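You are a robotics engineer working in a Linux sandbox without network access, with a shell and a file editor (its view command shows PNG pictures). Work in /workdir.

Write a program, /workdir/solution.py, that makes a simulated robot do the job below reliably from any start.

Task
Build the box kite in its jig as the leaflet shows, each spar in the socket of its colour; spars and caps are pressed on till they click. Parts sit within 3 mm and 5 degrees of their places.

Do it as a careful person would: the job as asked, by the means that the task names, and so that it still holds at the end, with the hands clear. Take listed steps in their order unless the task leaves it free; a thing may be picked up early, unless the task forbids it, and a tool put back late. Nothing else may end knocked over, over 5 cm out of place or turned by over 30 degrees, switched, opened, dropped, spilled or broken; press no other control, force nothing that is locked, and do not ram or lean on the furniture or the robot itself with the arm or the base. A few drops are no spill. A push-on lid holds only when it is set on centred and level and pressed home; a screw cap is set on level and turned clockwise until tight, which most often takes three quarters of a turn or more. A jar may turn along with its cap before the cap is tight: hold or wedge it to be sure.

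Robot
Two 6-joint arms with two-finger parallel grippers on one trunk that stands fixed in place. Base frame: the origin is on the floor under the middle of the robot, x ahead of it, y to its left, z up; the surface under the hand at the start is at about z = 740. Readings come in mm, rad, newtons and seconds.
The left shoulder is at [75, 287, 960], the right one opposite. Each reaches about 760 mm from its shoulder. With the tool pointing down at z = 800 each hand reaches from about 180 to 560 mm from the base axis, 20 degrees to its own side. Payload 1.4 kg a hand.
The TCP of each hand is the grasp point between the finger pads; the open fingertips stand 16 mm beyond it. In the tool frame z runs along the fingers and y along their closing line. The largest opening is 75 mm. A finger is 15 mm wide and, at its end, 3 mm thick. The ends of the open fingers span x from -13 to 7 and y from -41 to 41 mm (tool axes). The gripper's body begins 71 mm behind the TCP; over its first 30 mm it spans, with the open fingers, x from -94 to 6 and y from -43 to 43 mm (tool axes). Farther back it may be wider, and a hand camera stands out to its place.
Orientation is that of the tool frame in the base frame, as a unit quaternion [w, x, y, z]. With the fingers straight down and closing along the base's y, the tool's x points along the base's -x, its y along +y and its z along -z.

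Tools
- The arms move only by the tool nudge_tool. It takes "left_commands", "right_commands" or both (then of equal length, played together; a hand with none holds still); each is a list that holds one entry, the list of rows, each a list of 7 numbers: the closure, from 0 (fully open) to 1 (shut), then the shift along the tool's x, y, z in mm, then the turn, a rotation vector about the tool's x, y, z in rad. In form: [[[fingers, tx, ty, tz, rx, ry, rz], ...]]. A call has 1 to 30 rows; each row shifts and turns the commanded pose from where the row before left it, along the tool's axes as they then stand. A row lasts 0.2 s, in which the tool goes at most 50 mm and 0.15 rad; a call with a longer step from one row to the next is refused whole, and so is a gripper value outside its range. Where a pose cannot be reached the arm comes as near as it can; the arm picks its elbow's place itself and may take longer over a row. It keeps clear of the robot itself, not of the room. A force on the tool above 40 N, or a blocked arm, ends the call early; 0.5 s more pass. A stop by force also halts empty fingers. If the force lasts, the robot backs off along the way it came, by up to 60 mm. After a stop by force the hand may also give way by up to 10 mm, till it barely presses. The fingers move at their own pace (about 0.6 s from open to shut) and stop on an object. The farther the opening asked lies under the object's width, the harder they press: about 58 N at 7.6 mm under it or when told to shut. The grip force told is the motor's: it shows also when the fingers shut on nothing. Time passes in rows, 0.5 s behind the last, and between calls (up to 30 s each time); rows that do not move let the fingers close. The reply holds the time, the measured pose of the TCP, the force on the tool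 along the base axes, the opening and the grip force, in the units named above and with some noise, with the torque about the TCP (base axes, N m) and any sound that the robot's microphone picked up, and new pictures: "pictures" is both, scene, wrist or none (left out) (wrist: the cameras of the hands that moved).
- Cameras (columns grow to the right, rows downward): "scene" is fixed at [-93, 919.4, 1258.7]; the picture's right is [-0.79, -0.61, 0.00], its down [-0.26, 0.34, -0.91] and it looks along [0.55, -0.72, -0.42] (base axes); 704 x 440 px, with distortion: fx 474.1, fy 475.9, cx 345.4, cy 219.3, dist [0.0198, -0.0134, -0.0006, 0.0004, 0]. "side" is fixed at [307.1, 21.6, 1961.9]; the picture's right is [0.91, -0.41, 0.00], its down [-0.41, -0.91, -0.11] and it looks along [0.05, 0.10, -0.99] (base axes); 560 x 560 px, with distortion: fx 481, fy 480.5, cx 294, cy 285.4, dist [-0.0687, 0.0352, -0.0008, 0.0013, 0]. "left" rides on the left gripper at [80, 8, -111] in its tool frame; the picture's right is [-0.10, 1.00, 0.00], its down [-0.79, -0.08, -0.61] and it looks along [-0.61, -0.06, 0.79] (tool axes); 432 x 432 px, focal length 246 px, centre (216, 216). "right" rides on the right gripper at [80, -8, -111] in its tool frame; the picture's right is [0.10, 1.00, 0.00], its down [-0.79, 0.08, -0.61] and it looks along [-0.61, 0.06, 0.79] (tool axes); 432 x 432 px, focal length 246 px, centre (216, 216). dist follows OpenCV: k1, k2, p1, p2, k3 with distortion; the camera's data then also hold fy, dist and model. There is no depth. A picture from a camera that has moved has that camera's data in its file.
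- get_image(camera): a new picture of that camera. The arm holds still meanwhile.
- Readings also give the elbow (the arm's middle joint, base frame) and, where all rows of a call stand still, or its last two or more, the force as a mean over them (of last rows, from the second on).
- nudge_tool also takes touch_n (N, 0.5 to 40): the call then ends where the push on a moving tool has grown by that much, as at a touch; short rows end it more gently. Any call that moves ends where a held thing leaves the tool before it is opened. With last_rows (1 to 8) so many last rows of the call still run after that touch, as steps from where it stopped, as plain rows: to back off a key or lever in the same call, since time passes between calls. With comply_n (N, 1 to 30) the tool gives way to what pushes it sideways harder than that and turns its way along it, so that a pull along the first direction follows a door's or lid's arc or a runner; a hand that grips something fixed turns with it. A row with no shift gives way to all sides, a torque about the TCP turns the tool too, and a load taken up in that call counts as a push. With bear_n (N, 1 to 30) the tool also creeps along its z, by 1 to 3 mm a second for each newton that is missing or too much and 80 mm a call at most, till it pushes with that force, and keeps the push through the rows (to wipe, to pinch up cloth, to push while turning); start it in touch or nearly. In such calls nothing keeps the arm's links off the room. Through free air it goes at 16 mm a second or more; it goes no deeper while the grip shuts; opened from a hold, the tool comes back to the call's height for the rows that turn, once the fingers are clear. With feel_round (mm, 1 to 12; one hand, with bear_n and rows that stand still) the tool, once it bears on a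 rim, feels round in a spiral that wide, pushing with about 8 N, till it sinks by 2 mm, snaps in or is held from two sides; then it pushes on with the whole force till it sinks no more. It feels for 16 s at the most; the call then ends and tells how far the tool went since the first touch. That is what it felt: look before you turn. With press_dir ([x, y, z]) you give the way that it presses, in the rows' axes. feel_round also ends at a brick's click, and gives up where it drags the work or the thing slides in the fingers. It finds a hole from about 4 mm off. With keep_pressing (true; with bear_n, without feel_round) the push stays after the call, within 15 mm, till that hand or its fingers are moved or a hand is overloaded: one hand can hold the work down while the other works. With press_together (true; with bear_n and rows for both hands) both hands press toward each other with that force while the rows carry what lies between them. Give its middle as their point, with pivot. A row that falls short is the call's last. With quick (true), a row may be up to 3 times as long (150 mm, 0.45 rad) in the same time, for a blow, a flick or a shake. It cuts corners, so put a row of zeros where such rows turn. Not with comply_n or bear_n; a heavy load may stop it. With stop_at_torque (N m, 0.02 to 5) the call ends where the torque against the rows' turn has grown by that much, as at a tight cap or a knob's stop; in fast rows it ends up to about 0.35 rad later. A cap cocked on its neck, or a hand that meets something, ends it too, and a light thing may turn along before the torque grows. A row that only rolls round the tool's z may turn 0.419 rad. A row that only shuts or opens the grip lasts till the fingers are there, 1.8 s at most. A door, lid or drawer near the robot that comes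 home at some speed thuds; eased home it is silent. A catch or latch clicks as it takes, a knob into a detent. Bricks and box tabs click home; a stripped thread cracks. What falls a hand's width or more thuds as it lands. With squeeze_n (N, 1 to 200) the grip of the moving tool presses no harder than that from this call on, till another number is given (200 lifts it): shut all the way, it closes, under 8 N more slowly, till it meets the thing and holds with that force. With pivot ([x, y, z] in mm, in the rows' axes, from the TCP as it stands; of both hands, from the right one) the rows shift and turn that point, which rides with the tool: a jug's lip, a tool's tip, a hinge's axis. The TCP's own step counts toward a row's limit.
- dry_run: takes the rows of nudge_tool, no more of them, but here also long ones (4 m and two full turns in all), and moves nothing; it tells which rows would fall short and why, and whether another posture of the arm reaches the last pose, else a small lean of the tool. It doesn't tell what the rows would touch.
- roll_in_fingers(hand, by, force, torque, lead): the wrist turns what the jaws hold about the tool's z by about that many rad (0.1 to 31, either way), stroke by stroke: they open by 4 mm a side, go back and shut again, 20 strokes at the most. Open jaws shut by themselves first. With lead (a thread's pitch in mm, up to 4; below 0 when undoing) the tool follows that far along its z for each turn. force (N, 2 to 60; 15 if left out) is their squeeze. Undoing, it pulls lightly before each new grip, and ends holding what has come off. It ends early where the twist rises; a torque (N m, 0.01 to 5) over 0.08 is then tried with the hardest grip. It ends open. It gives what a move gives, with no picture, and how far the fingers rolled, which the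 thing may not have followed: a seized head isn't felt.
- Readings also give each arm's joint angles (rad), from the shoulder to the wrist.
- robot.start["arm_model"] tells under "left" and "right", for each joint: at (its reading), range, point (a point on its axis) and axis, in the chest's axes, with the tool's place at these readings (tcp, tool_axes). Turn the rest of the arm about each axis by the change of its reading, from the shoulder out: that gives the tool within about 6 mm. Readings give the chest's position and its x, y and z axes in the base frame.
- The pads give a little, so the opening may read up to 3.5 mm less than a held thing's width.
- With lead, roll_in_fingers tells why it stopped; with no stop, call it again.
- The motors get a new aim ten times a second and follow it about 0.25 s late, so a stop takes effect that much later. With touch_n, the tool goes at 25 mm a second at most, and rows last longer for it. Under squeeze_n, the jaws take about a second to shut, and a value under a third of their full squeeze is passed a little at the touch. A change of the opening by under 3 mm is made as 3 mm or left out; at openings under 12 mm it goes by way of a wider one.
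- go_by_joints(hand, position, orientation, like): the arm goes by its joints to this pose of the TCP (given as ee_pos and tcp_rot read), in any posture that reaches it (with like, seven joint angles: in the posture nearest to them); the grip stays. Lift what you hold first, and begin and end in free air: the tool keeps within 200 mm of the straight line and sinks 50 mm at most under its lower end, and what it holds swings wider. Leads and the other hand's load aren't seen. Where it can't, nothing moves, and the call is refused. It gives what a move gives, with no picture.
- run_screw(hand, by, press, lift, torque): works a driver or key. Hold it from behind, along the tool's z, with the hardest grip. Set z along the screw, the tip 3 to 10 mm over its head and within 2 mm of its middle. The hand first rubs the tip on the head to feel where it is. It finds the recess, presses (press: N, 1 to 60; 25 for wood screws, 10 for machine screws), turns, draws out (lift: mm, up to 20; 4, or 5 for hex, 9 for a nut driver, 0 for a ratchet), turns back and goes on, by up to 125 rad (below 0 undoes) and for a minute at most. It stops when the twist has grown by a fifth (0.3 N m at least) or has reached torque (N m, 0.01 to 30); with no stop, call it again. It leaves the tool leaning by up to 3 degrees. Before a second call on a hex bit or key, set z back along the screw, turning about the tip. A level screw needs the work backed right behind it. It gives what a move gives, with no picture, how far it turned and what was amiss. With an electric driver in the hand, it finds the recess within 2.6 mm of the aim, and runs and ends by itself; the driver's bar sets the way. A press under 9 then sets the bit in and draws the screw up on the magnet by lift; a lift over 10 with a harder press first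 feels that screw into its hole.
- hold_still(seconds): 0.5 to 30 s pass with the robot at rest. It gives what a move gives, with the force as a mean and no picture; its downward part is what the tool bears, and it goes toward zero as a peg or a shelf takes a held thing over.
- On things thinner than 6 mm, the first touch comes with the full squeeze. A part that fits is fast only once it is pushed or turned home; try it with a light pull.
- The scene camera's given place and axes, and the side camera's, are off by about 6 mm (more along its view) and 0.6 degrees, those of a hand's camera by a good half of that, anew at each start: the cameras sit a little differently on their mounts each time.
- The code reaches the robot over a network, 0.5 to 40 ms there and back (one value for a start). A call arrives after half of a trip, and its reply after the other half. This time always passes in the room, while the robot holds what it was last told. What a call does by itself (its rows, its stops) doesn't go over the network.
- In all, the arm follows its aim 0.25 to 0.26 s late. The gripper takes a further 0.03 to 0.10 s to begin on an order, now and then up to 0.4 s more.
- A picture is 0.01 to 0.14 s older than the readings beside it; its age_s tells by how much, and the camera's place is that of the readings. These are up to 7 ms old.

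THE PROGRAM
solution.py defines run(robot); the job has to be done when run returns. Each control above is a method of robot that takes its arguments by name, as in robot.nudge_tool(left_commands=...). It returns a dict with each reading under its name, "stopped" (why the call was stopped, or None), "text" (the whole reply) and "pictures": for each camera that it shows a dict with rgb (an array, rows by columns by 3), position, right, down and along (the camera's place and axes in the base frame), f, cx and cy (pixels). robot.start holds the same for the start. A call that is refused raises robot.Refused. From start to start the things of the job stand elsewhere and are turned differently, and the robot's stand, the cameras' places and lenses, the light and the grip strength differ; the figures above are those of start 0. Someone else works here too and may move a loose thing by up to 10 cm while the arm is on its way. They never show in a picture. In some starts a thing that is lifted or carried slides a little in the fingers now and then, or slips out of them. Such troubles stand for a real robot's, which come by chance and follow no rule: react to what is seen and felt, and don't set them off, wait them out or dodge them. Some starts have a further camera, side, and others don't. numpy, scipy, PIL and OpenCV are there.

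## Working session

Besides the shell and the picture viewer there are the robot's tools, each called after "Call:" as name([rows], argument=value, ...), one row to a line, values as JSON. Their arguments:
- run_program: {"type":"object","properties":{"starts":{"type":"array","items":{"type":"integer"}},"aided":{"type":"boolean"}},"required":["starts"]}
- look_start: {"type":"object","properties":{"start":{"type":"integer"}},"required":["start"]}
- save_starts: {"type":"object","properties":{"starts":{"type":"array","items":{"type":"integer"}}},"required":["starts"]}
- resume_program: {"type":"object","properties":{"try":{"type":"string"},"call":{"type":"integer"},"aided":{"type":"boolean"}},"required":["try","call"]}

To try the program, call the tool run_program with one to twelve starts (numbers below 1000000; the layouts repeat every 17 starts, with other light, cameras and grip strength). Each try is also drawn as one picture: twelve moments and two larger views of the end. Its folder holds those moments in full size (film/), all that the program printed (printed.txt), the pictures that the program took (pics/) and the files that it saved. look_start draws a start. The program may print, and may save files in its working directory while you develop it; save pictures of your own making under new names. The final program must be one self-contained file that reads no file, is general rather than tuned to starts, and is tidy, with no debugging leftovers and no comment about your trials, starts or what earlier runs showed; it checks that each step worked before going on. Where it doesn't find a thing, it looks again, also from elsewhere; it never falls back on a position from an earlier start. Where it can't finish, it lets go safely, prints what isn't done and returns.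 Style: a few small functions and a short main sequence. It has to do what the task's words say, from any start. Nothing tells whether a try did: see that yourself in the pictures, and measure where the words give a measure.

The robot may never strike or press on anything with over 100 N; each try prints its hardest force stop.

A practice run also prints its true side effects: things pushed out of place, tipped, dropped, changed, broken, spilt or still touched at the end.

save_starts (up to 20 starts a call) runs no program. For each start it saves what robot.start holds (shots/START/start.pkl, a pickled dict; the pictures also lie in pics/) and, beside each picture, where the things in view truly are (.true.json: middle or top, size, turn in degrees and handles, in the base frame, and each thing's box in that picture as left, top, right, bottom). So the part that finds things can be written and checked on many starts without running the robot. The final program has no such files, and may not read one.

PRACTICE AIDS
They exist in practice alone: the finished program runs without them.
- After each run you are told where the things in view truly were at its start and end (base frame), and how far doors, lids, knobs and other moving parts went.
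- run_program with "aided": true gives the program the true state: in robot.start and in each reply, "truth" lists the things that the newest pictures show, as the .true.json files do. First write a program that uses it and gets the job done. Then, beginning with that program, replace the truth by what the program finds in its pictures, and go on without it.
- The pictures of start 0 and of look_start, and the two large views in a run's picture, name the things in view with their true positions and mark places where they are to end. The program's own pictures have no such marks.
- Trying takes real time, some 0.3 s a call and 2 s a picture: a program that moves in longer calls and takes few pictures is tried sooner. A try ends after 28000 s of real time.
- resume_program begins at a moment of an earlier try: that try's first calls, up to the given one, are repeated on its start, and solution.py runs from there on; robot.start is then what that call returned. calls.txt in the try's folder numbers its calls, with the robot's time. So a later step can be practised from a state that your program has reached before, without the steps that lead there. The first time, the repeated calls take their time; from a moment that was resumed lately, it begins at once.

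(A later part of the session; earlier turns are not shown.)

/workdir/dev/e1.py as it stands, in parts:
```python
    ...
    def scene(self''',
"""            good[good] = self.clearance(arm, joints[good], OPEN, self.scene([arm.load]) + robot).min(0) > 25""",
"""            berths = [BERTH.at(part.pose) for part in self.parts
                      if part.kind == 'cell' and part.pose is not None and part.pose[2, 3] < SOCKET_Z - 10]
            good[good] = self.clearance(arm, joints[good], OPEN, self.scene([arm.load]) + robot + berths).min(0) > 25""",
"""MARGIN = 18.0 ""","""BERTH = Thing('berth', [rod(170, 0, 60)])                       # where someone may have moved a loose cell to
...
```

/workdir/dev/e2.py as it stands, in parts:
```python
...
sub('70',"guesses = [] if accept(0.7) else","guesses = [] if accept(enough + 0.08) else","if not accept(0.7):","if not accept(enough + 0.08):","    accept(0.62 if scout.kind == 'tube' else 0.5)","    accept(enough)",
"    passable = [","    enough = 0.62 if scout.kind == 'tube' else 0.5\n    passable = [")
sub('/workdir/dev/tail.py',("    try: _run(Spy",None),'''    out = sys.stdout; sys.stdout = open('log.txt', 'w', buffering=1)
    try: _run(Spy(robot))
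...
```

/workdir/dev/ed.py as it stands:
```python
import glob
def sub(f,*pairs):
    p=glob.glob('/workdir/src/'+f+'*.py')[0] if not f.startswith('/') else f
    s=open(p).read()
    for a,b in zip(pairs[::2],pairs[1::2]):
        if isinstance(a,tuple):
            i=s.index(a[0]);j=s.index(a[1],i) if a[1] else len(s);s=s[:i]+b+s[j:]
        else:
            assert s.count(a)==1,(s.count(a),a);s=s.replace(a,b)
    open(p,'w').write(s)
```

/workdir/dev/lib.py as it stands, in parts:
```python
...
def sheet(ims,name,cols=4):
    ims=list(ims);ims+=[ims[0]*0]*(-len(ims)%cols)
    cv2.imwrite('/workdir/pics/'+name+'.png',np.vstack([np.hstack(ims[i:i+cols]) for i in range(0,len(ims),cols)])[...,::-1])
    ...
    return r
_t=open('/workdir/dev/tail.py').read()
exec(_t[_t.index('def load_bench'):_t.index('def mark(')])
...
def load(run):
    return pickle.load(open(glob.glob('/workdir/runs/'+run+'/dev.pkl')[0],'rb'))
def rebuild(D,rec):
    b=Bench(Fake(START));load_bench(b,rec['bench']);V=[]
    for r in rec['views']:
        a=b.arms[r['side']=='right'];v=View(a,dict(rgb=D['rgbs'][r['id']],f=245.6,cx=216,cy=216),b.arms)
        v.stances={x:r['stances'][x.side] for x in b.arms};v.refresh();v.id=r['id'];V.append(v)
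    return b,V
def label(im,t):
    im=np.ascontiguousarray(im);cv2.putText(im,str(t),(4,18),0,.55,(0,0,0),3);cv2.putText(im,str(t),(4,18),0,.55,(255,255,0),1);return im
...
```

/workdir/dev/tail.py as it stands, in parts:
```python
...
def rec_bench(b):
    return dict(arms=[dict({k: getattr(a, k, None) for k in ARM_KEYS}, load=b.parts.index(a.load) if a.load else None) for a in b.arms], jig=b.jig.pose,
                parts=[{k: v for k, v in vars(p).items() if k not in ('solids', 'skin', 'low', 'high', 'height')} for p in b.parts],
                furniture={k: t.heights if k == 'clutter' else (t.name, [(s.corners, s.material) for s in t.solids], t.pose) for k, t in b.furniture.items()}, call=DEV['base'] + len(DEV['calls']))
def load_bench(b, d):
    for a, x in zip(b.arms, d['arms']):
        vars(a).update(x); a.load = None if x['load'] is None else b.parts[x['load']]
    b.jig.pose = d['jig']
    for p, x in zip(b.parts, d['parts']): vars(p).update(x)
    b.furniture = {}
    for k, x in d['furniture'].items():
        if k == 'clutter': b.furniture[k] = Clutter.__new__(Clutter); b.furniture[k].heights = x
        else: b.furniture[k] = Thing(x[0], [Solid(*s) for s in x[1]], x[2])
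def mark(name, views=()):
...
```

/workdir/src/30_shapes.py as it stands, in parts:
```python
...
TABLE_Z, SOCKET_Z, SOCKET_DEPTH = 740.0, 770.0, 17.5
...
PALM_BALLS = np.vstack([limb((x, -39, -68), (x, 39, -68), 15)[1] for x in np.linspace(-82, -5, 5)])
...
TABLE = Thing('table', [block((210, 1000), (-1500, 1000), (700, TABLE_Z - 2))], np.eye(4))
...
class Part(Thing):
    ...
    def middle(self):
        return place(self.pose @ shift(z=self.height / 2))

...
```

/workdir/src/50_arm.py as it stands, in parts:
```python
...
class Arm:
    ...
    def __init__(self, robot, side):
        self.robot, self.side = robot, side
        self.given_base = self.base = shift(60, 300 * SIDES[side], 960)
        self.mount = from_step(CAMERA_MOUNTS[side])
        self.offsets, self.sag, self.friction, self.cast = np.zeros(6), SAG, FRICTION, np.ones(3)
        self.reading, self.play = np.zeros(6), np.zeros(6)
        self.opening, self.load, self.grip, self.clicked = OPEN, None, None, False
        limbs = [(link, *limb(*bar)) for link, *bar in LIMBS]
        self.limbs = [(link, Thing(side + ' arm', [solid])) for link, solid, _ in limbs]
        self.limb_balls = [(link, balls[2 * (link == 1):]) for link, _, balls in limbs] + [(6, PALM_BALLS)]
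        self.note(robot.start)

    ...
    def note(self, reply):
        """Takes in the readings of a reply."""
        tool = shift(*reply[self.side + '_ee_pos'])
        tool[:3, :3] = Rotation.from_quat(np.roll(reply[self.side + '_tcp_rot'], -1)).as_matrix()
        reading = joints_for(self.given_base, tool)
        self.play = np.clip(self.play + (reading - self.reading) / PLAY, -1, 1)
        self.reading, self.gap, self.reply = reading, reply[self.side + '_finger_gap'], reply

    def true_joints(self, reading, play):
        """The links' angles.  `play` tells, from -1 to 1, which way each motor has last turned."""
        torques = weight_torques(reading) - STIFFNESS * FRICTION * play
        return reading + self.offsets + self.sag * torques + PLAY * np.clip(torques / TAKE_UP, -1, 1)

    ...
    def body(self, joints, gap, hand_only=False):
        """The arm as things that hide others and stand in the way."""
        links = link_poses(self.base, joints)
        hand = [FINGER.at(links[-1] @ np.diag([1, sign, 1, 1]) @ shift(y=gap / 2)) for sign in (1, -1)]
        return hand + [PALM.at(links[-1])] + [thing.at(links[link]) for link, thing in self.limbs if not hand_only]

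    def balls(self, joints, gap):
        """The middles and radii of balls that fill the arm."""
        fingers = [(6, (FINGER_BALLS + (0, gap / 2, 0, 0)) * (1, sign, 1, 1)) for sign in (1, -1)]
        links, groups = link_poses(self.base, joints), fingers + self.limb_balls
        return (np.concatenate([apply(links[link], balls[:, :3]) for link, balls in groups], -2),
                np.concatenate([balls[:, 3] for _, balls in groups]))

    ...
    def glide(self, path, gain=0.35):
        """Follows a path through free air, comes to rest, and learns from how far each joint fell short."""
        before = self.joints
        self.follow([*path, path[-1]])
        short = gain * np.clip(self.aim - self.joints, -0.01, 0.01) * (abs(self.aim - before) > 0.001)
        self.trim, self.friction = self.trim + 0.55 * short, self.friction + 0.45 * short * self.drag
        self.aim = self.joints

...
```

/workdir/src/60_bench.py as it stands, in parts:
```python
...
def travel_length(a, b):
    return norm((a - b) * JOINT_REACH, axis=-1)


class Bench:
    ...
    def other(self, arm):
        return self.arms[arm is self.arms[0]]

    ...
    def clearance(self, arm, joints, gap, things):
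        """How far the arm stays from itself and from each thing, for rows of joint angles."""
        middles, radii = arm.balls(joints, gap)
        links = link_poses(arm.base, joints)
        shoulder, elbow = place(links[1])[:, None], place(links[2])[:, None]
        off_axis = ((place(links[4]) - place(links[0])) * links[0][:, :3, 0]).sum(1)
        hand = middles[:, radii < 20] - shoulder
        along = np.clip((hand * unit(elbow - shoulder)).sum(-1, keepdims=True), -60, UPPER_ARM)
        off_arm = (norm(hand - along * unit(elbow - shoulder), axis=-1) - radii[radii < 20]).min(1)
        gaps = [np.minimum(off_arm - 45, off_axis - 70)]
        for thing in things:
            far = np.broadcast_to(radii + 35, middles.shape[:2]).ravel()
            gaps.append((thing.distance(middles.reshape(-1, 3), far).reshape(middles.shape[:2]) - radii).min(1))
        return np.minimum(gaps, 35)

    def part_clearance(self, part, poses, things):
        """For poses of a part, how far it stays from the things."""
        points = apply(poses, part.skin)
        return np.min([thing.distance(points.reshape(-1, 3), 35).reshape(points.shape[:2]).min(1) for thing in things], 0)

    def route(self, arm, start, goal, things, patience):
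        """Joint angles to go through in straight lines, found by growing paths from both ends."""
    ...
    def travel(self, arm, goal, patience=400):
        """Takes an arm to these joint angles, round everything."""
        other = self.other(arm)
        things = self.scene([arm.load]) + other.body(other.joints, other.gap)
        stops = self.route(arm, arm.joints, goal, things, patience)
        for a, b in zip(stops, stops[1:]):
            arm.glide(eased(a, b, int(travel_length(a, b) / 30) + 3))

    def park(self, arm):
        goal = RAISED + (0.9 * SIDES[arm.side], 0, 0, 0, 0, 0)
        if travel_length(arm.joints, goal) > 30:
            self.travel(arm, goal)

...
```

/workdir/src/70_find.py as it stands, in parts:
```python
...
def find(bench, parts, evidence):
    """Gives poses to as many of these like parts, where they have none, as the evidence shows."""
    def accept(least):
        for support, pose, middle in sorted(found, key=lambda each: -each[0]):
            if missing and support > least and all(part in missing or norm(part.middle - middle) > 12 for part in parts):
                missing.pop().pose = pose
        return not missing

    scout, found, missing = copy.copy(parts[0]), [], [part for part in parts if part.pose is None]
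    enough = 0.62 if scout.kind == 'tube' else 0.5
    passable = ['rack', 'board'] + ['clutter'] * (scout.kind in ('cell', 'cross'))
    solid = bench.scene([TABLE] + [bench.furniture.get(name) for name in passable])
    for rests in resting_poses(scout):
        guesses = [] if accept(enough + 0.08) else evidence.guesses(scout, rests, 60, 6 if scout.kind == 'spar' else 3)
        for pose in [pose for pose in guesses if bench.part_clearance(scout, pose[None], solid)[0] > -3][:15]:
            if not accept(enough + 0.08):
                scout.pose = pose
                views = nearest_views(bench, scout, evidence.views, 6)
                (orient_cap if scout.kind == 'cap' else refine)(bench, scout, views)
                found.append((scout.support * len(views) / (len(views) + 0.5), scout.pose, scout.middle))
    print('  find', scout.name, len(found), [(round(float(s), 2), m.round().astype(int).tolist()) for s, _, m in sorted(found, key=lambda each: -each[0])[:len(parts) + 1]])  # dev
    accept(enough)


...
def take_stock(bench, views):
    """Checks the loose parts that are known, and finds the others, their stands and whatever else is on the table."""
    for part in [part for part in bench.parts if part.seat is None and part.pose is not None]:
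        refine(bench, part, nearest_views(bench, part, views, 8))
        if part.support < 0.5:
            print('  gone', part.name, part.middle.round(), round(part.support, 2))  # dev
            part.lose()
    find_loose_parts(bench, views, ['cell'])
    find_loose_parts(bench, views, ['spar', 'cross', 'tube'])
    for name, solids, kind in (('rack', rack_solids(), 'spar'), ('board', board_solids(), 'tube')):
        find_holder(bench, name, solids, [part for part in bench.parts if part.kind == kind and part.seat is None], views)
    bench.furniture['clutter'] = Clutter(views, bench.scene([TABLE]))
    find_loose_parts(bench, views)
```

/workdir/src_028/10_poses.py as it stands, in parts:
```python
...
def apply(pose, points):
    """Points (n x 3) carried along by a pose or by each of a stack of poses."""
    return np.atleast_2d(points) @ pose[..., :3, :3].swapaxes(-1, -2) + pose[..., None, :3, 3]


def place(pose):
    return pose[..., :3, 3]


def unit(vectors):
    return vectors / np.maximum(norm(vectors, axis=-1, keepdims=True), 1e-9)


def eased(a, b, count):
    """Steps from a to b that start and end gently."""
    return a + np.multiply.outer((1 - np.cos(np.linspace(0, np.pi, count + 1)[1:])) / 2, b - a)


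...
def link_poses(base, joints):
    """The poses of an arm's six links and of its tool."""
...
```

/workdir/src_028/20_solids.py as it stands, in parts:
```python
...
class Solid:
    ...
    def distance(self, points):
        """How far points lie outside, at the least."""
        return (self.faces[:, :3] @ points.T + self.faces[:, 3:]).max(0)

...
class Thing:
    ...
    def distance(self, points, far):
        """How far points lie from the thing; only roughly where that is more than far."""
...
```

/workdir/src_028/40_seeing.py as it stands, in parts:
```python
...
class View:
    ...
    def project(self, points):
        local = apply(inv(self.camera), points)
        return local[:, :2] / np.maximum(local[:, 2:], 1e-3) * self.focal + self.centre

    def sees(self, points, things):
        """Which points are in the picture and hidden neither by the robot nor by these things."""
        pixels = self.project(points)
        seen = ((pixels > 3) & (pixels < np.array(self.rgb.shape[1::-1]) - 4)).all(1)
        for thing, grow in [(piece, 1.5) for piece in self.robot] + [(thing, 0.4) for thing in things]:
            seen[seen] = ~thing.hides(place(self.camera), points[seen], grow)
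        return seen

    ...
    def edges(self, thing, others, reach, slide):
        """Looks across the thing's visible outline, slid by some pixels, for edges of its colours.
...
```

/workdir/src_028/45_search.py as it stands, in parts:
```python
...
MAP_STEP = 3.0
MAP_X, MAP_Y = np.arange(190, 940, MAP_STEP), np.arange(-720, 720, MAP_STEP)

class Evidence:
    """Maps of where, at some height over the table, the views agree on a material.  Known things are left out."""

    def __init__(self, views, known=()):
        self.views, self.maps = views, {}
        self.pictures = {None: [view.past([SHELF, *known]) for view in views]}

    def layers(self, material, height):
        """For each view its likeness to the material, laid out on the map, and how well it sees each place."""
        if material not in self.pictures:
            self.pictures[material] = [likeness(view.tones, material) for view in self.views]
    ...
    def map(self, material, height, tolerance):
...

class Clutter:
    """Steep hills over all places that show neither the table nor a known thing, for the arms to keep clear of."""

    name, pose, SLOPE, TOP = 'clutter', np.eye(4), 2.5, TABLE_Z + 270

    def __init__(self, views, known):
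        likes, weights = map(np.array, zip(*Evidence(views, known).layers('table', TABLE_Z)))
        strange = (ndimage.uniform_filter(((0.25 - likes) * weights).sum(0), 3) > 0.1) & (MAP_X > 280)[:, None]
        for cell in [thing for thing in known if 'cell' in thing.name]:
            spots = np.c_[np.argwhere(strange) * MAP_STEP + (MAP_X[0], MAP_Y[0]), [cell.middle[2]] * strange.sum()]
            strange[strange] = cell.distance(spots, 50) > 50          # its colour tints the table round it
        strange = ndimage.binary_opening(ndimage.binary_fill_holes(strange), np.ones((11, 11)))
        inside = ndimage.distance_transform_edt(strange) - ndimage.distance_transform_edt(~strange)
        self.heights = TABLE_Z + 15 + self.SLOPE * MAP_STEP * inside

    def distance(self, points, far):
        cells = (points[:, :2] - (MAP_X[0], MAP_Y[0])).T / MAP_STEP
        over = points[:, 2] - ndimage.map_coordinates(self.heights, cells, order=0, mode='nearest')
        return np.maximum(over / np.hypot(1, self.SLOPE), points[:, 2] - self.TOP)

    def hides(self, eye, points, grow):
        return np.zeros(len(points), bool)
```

```bash
cd /workdir/dev; cat > gc.py <<'E'
# gc.py run first last : model clearances at the calls
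from lib import *
D=load(sys.argv[1]);a0,a1=int(sys.argv[2]),int(sys.argv[3])
f=min(D['fits'],key=lambda f:abs(f['bench']['call']-a0-2));b,V=rebuild(D,f)
for i in range(a0,a1+1):
    n,kw,r=D['calls'][i-1-D['base']]
    if kw.get('pictures'): continue
    for a in b.arms: a.note(r)
    a=b.arms['right_commands' in kw or kw.get('hand')=='right'];o=b.other(a)
    T=b.scene([a.load])+o.body(o.joints,o.gap);M,R=a.balls(a.joints,a.gap);G=np.array([t.distance(M,R+60)-R for t in T]);k=G.min(1).argsort()[:3]
    print(i,a.side,a.reading,[(T[j].name,round(G[j].min()),apply(inv(a.tool),M[G[j].argmin()])[0].round().tolist(),int(R[G[j].argmin()])) for j in k],r[a.side+'_wrist_force'])
E
python gc.py 029_start9 784 791; python gc.py 029_start10 1074 1081; python gc.py 029_start9 431 432; python gc.py 029_start12 305 306; python gc.py 029_start20 298 299;  python gc.py 029_start16 846 848
```

```text
784 right [ 0.4   0.48  1.75  0.35 -0.29 -0.53] [('cross', 32, [-95.0, 35.0, -166.0], 36), ('tube', 32, [-5.0, 39.0, -68.0], 15), ('yellow cell', 32, [-5.0, 39.0, -68.0], 15)] [0.3, 0.0, 1.7]
786 right [0.38 1.07 0.91 0.86 0.06 0.97] [('yellow cell', 28, [-46.0, 1.0, -191.0], 36), ('red cell', 33, [-44.0, 39.0, -68.0], 15), ('tube', 33, [-63.0, 39.0, -68.0], 15)] [-6.6, -2.2, 1.0]
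788 right [ 0.42  1.13  0.89  0.77 -0.04  0.79] [('yellow cell', 12, [-43.0, -1.0, -240.0], 38), ('cap', 12, [5.0, -20.0, 14.0], 2), ('cross', 17, [-43.0, -1.0, -240.0], 38)] [-3.0, -1.2, 0.6]
789 right [ 0.41  1.19  0.84  0.76 -0.04  0.79] [('cap', 0, [5.0, 20.0, 14.0], 2), ('table', 7, [5.0, 20.0, 14.0], 2), ('yellow cell', 14, [-43.0, -1.0, -240.0], 38)] [-3.6, -1.1, 1.4]
790 right [ 0.41  1.19  0.84  0.75 -0.04  0.79] [('cap', -5, [5.0, 2.0, 14.0], 2), ('table', 12, [5.0, 2.0, 14.0], 2), ('yellow cell', 14, [-43.0, -1.0, -240.0], 38)] [-0.3, 0.2, 1.4]
791 right [ 0.41  1.19  0.76  0.84 -0.03  0.79] [('cap', 12, [5.0, 2.0, 14.0], 2), ('yellow cell', 17, [-44.0, -1.0, -240.0], 38), ('cross', 21, [-22.0, 17.0, -265.0], 38)] [2.8, 1.0, -1.6]
1075 right [ 0.07 -0.3   1.4   0.88  0.05  0.14] [('shelf', 69, [-44.0, 0.0, -156.0], 34), ('clutter', 148, [311.0, 61.0, -223.0], 45), ('cap', 232, [1.0, 38.0, -52.0], 6)] [0.8, 0.9, 2.5]
1076 right [ 0.07 -0.32  1.41  0.88  0.05  0.15] [('shelf', 64, [-44.0, -0.0, -156.0], 34), ('clutter', 147, [309.0, 65.0, -221.0], 45), ('cap', 233, [1.0, 36.0, -47.0], 6)] [2.0, 0.7, 3.1]
1077 right [ 0.04  1.02  1.29 -0.08 -0.02  0.15] [('rack', 21, [1.0, 34.0, -41.0], 6), ('cap', 31, [5.0, 20.0, 14.0], 2), ('clutter', 33, [84.0, -8.0, -117.0], 16)] [-2.9, 0.3, 1.6]
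1079 right [ 0.1   1.14  1.15 -0.08 -0.23  0.12] [('rack', -2, [-5.0, 39.0, -68.0], 15), ('cap', 10, [5.0, -20.0, 14.0], 2), ('table', 13, [5.0, 20.0, 14.0], 2)] [-6.1, -1.4, 1.9]
1080 right [ 0.09  1.23  1.02 -0.04 -0.23  0.12] [('rack', -1, [-5.0, 39.0, -68.0], 15), ('cap', 3, [5.0, -21.0, 7.0], 2), ('table', 4, [5.0, 20.0, 14.0], 2)] [-6.8, -0.3, 1.7]
1081 right [ 0.09  1.23  1.01 -0.04 -0.23  0.12] [('cap', -2, [5.0, -13.0, 10.0], 2), ('rack', 0, [-5.0, 39.0, -68.0], 15), ('table', 5, [5.0, 12.0, 14.0], 2)] [-7.4, -0.8, 2.3]
431 left [-1.19  0.6   2.29 -0.89  0.65  0.31] [('shelf', 9, [-44.0, 0.0, -156.0], 34), ('tube', 20, [-5.0, -19.0, 14.0], 2), ('red cell', 22, [5.0, 20.0, 7.0], 2)] [0.0, -0.3, 1.9]
432 left [-1.22  0.6   2.31 -0.92  0.65  0.32] [('shelf', 9, [-44.0, -0.0, -156.0], 34), ('table', 25, [84.0, -8.0, -117.0], 16), ('tube', 28, [-5.0, -19.0, 14.0], 2)] [0.6, 0.1, -2.5]
305 left [-1.17  1.14  0.98  0.34  1.12  0.82] [('tube', 5, [5.0, 8.0, 14.0], 2), ('tube', 25, [-5.0, 8.0, 14.0], 2), ('table', 33, [84.0, 8.0, -117.0], 16)] [-0.4, -0.3, -2.4]
306 left [-1.43  0.75  0.76  0.98  0.82  0.3 ] [('right arm', 36, [-102.0, -22.0, -166.0], 36), ('right arm', 41, [-102.0, -22.0, -166.0], 36), ('shelf', 60, [-42.0, -9.0, -32.0], 4)] [0.1, -7.4, 1.5]
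298 right [ 1.15  0.37  1.68  0.84 -1.24 -1.4 ] [('finger', 0, [-60.0, 60.0, -166.0], 36), ('palm', 12, [-60.0, 60.0, -166.0], 36), ('shelf', 48, [84.0, 8.0, -117.0], 16)] [0.2, 2.2, 4.4]
299 right [ 1.15  0.37  1.68  0.84 -1.24 -1.4 ] [('finger', 0, [-60.0, 60.0, -166.0], 36), ('palm', 12, [-60.0, 60.0, -166.0], 36), ('shelf', 48, [84.0, 8.0, -117.0], 16)] [-0.1, 2.7, 5.2]
847 left [-0.85  0.81  0.32  1.5   0.02 -0.19] [('yellow spar', 60, [5.0, 39.0, 14.0], 2), ('green spar', 61, [5.0, 40.0, 3.0], 2), ('cross', 61, [0.0, 39.0, 14.0], 2)] [-2.0, 0.4, -0.6]
848 left [-0.85  0.81  0.32  1.5   0.02 -0.19] [('yellow spar', 61, [-4.0, 39.0, 3.0], 2), ('green spar', 61, [5.0, 40.0, 3.0], 2), ('cross', 61, [-0.0, 39.0, 14.0], 2)] [1.2, -1.5, 1.3]
```

```bash
cd /workdir/dev; cat > g9.py <<'E'
from lib import *
ims=[]
for run in ('029_start9','029_start12','029_start4'):
  D=load(run)
  for f in D['fits']:
    if f['who']!='sight_load': continue
    b,V=rebuild(D,f)
    for v in V[1:]:
        o=b.other(v.arm);q=o.true_joints(*v.stances[o][:2]);L=link_poses(o.base,q);u=v.project(place(L[3]))[0];d=norm(place(L[3])-place(v.camera))
        if (abs(u-216)<170).all() and v.sees(place(L[3])[None]+60*unit(place(v.camera)-place(L[3])),[]).all():
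            im=cv2.resize(v.rgb,None,fx=1.2,fy=1.2)
            for t in o.body(q,o.gap)[2:]:
                for s in t.solids:
                    P=apply(t.pose,s.corners)
                    if apply(inv(v.camera),P)[:,2].min()>30: cv2.polylines(im,[cv2.convexHull(np.int32(v.project(P)*1.2))],True,(0,255,255),1)
            ims.append((d+norm(u-216),np.uint8(255*(im[::-1,::-1]/255)**.6)))
print(len(ims));sheet([i for d,i in sorted(ims,key=lambda x:x[0])[:6]],'c1',3)
E
python g9.py
```

```text
5
```

View /workdir/pics/c1.png

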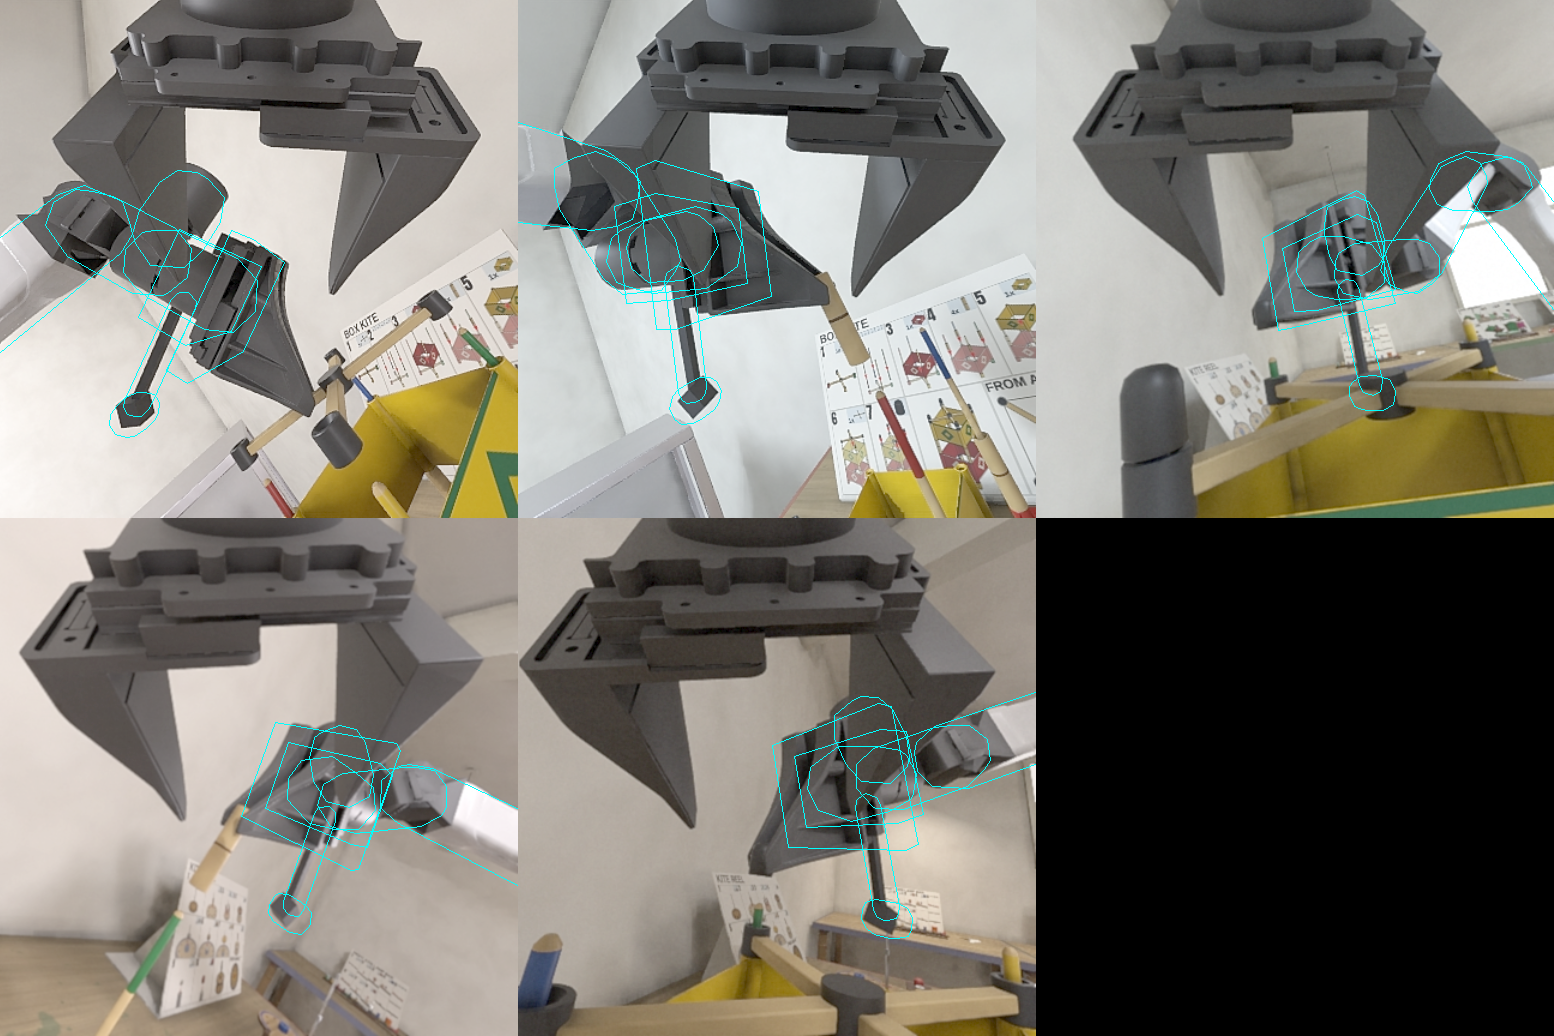

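```bash
cd /workdir/dev; cat > e3.py <<'E'
from ed import sub
sub('45',('class Clutter',None),'''class Tabletop:
    """Where the table is, with steep hills for the arms to keep clear of wherever it shows something unknown."""

    name, pose, SLOPE, TOP = 'tabletop', np.eye(4), 2.5, TABLE_Z + 270

    def __init__(self, views, known):
        likes, weights = map(np.array, zip(*Evidence(views, known).layers('table', TABLE_Z)))
        patches = ndimage.label(ndimage.binary_opening(((likes - 0.45) * weights).sum(0) > 0.1, np.ones((5, 5))))[0]
        bare = np.argwhere(patches == np.bincount(patches[patches > 0]).argmax())
        table = cv2.fillConvexPoly(np.zeros(patches.shape, np.uint8), cv2.convexHull(bare[:, ::-1]), 1) > 0
        strange = ndimage.uniform_filter(((0.25 - likes) * weights).sum(0), 3) > 0.1
        strange[:bare[:, 0].min() + 10] = False                                   # the floor before the table
        for cell in [thing for thing in known if 'cell' in thing.name]:           # it tints the table round it
            spots = np.c_[np.argwhere(strange) * MAP_STEP + (MAP_X[0], MAP_Y[0]), [cell.middle[2]] * strange.sum()]
            strange[strange] = cell.distance(spots, 50) > 50
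        strange = ndimage.binary_opening(ndimage.binary_fill_holes(strange), np.ones((11, 11)))
        self.heights, self.depths = TABLE_Z + 15 + self.SLOPE * depth_inside(strange), depth_inside(table)

    def inland(self, points):
        """How far points lie inside the table's edges."""
        return read_map(self.depths, points)

    def distance(self, points, far):
        over = points[:, 2] - read_map(self.heights, points)
        return np.maximum(over / np.hypot(1, self.SLOPE), points[:, 2] - self.TOP)

    def hides(self, eye, points, grow):
        return np.zeros(len(points), bool)
''','''

class Evidence''','''

def read_map(values, points):
    return ndimage.map_coordinates(values, (points[..., :2] - (MAP_X[0], MAP_Y[0])).T / MAP_STEP, order=0, mode='nearest').T


def depth_inside(region):
    return MAP_STEP * (ndimage.distance_transform_edt(region) - ndimage.distance_transform_edt(~region))


class Evidence''')
sub('70',"['clutter'] * (","['tabletop'] * (","bench.furniture['clutter'] = Clutter(views, bench.scene([TABLE]))","bench.furniture['tabletop'] = Tabletop(views, bench.scene([TABLE]))",
"""        for pose in [pose for pose in guesses if bench.part_clearance(scout, pose[None], solid)[0] > -3][:15]:
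""","""        guesses = [pose for pose in guesses if not tabletop or tabletop.inland(place(pose)) > -scout.height / 2 - 15]
        for pose in [pose for pose in guesses if bench.part_clearance(scout, pose[None], solid)[0] > -3][:15]:
""","    enough = 0.62 if scout.kind == 'tube' else 0.5\n","    enough, tabletop = 0.62 if scout.kind == 'tube' else 0.5, bench.furniture.get('tabletop')\n")
sub('50',"self.limb_balls = [(link, balls[2 * (link == 1):]) for link, _, balls in limbs] + [(6, PALM_BALLS)]",
"self.limb_balls = [(link, balls[2 * (link == 1):] * (1, 1, 1, 1.22)) for link, _, balls in limbs + [(6, 0, PALM_BALLS)]]")
sub('60',"middles[:, radii < 20]","middles[:, radii < 25]","radii[radii < 20]","radii[radii < 25]",
("        other = self.other(arm)\n        things","    def park"),'''        other = self.other(arm)
        things = self.scene([arm.load]) + other.body(other.joints, other.gap)
        stops = self.route(arm, arm.joints, goal, things, patience)
        for a, b in zip(stops, stops[1:]):
            arm.glide(eased(a, b, int(travel_length(a, b) / 30) + 3))

''')
sub('/workdir/dev/tail.py',"t.heights if k == 'clutter'","vars(t) if k == 'tabletop'","""        if k == 'clutter': b.furniture[k] = Clutter.__new__(Clutter); b.furniture[k].heights = x
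""","""        if k in ('clutter', 'tabletop'): t = b.furniture['tabletop'] = Tabletop.__new__(Tabletop); vars(t).update(x if k == 'tabletop' else dict(heights=x, depths=np.minimum((MAP_X - b.jig.pose[0, 3] + 208)[:, None], b.jig.pose[1, 3] + 490 - MAP_Y)))
""")
E
python e3.py; cat > g7.py <<'E'
from lib import *
ims=[]
for s in (10,23,4,16,15,7,9,11,12,13,14,20):
    D=load('029_start%d'%s);b,V=rebuild(D,D['marks']['cal2']);V=V[:20]
    T=Tabletop(V,b.scene([TABLE]));E=Evidence(V,[]);ch=[]
    for c in range(3):
        E.pictures[c]=[np.float32(v.rgb[...,c]) for v in V];l,w=map(np.array,zip(*E.layers(c,TABLE_Z)));ch.append((l*w).sum(0)/(w.sum(0)+1e-3))
    im=np.dstack(ch);im[T.heights>TABLE_Z+15,2]=255;im[abs(T.depths)<4]=(0,255,0)
    ims+=[label(np.uint8(im[::-1,::-1]),s)]
sheet(ims,'c1',3)
E
python g7.py
```

```text
(no output)
```

View /workdir/pics/c1.png

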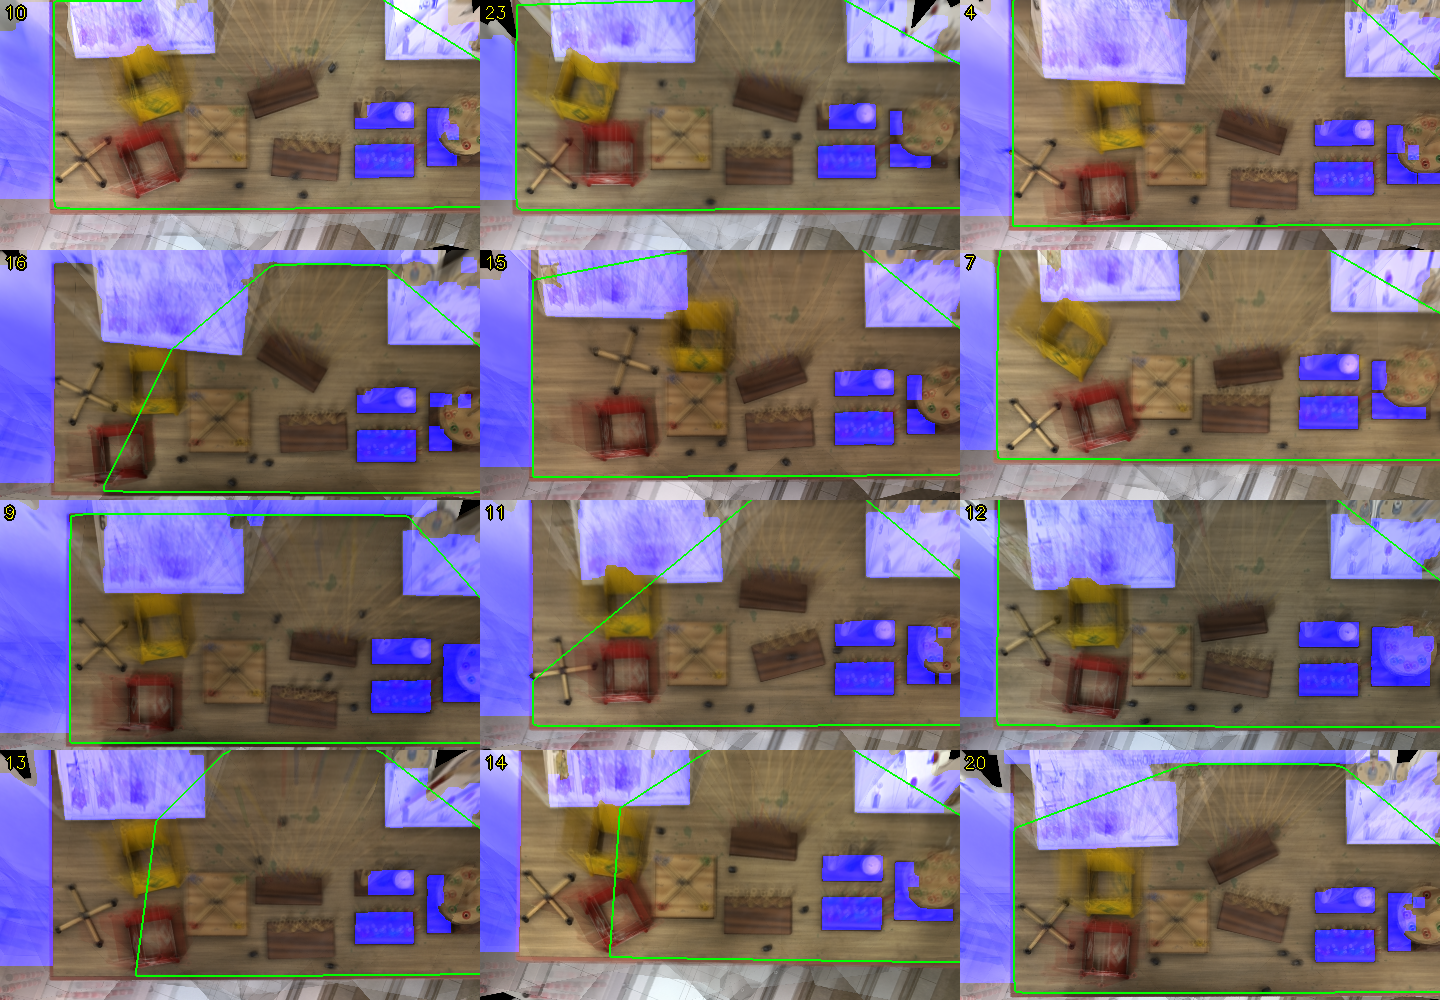

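```bash
cd /workdir/dev; cat > e4.py <<'E'
from ed import sub
sub('45',("        likes, weights = map(np.array, zip(*Evidence","        for cell in"),'''        likes, weights = map(np.array, zip(*Evidence(views, known).layers('table', TABLE_Z)))
        patches = ndimage.label(ndimage.binary_opening(((likes - 0.5) * weights).sum(0) > 0.2, np.ones((5, 5))))[0]
        bare = np.argwhere((patches > 0) & (np.bincount(patches.ravel())[patches] > 400))
        table = cv2.fillConvexPoly(np.zeros(patches.shape, np.uint8), cv2.convexHull(bare[:, ::-1]), 1) > 0
        strange = ndimage.uniform_filter(((0.35 - likes) * weights).sum(0), 3) > 0.1
        strange[:bare[:, 0].min() + 5] = False                                    # the floor before the table
''')
E
python e4.py; sed -i "s/for s in (10,23,4,16,15,7,9,11,12,13,14,20):/for s in (10,23,4,16,15,7,9,11,12,13,14,20,1,2,3,5,6,8):/; s/'029_start%d'/'02[89]_start%d'/; s/'c1',3/'c1',4/" g7.py; python g7.py
```

```text
(no output)
```

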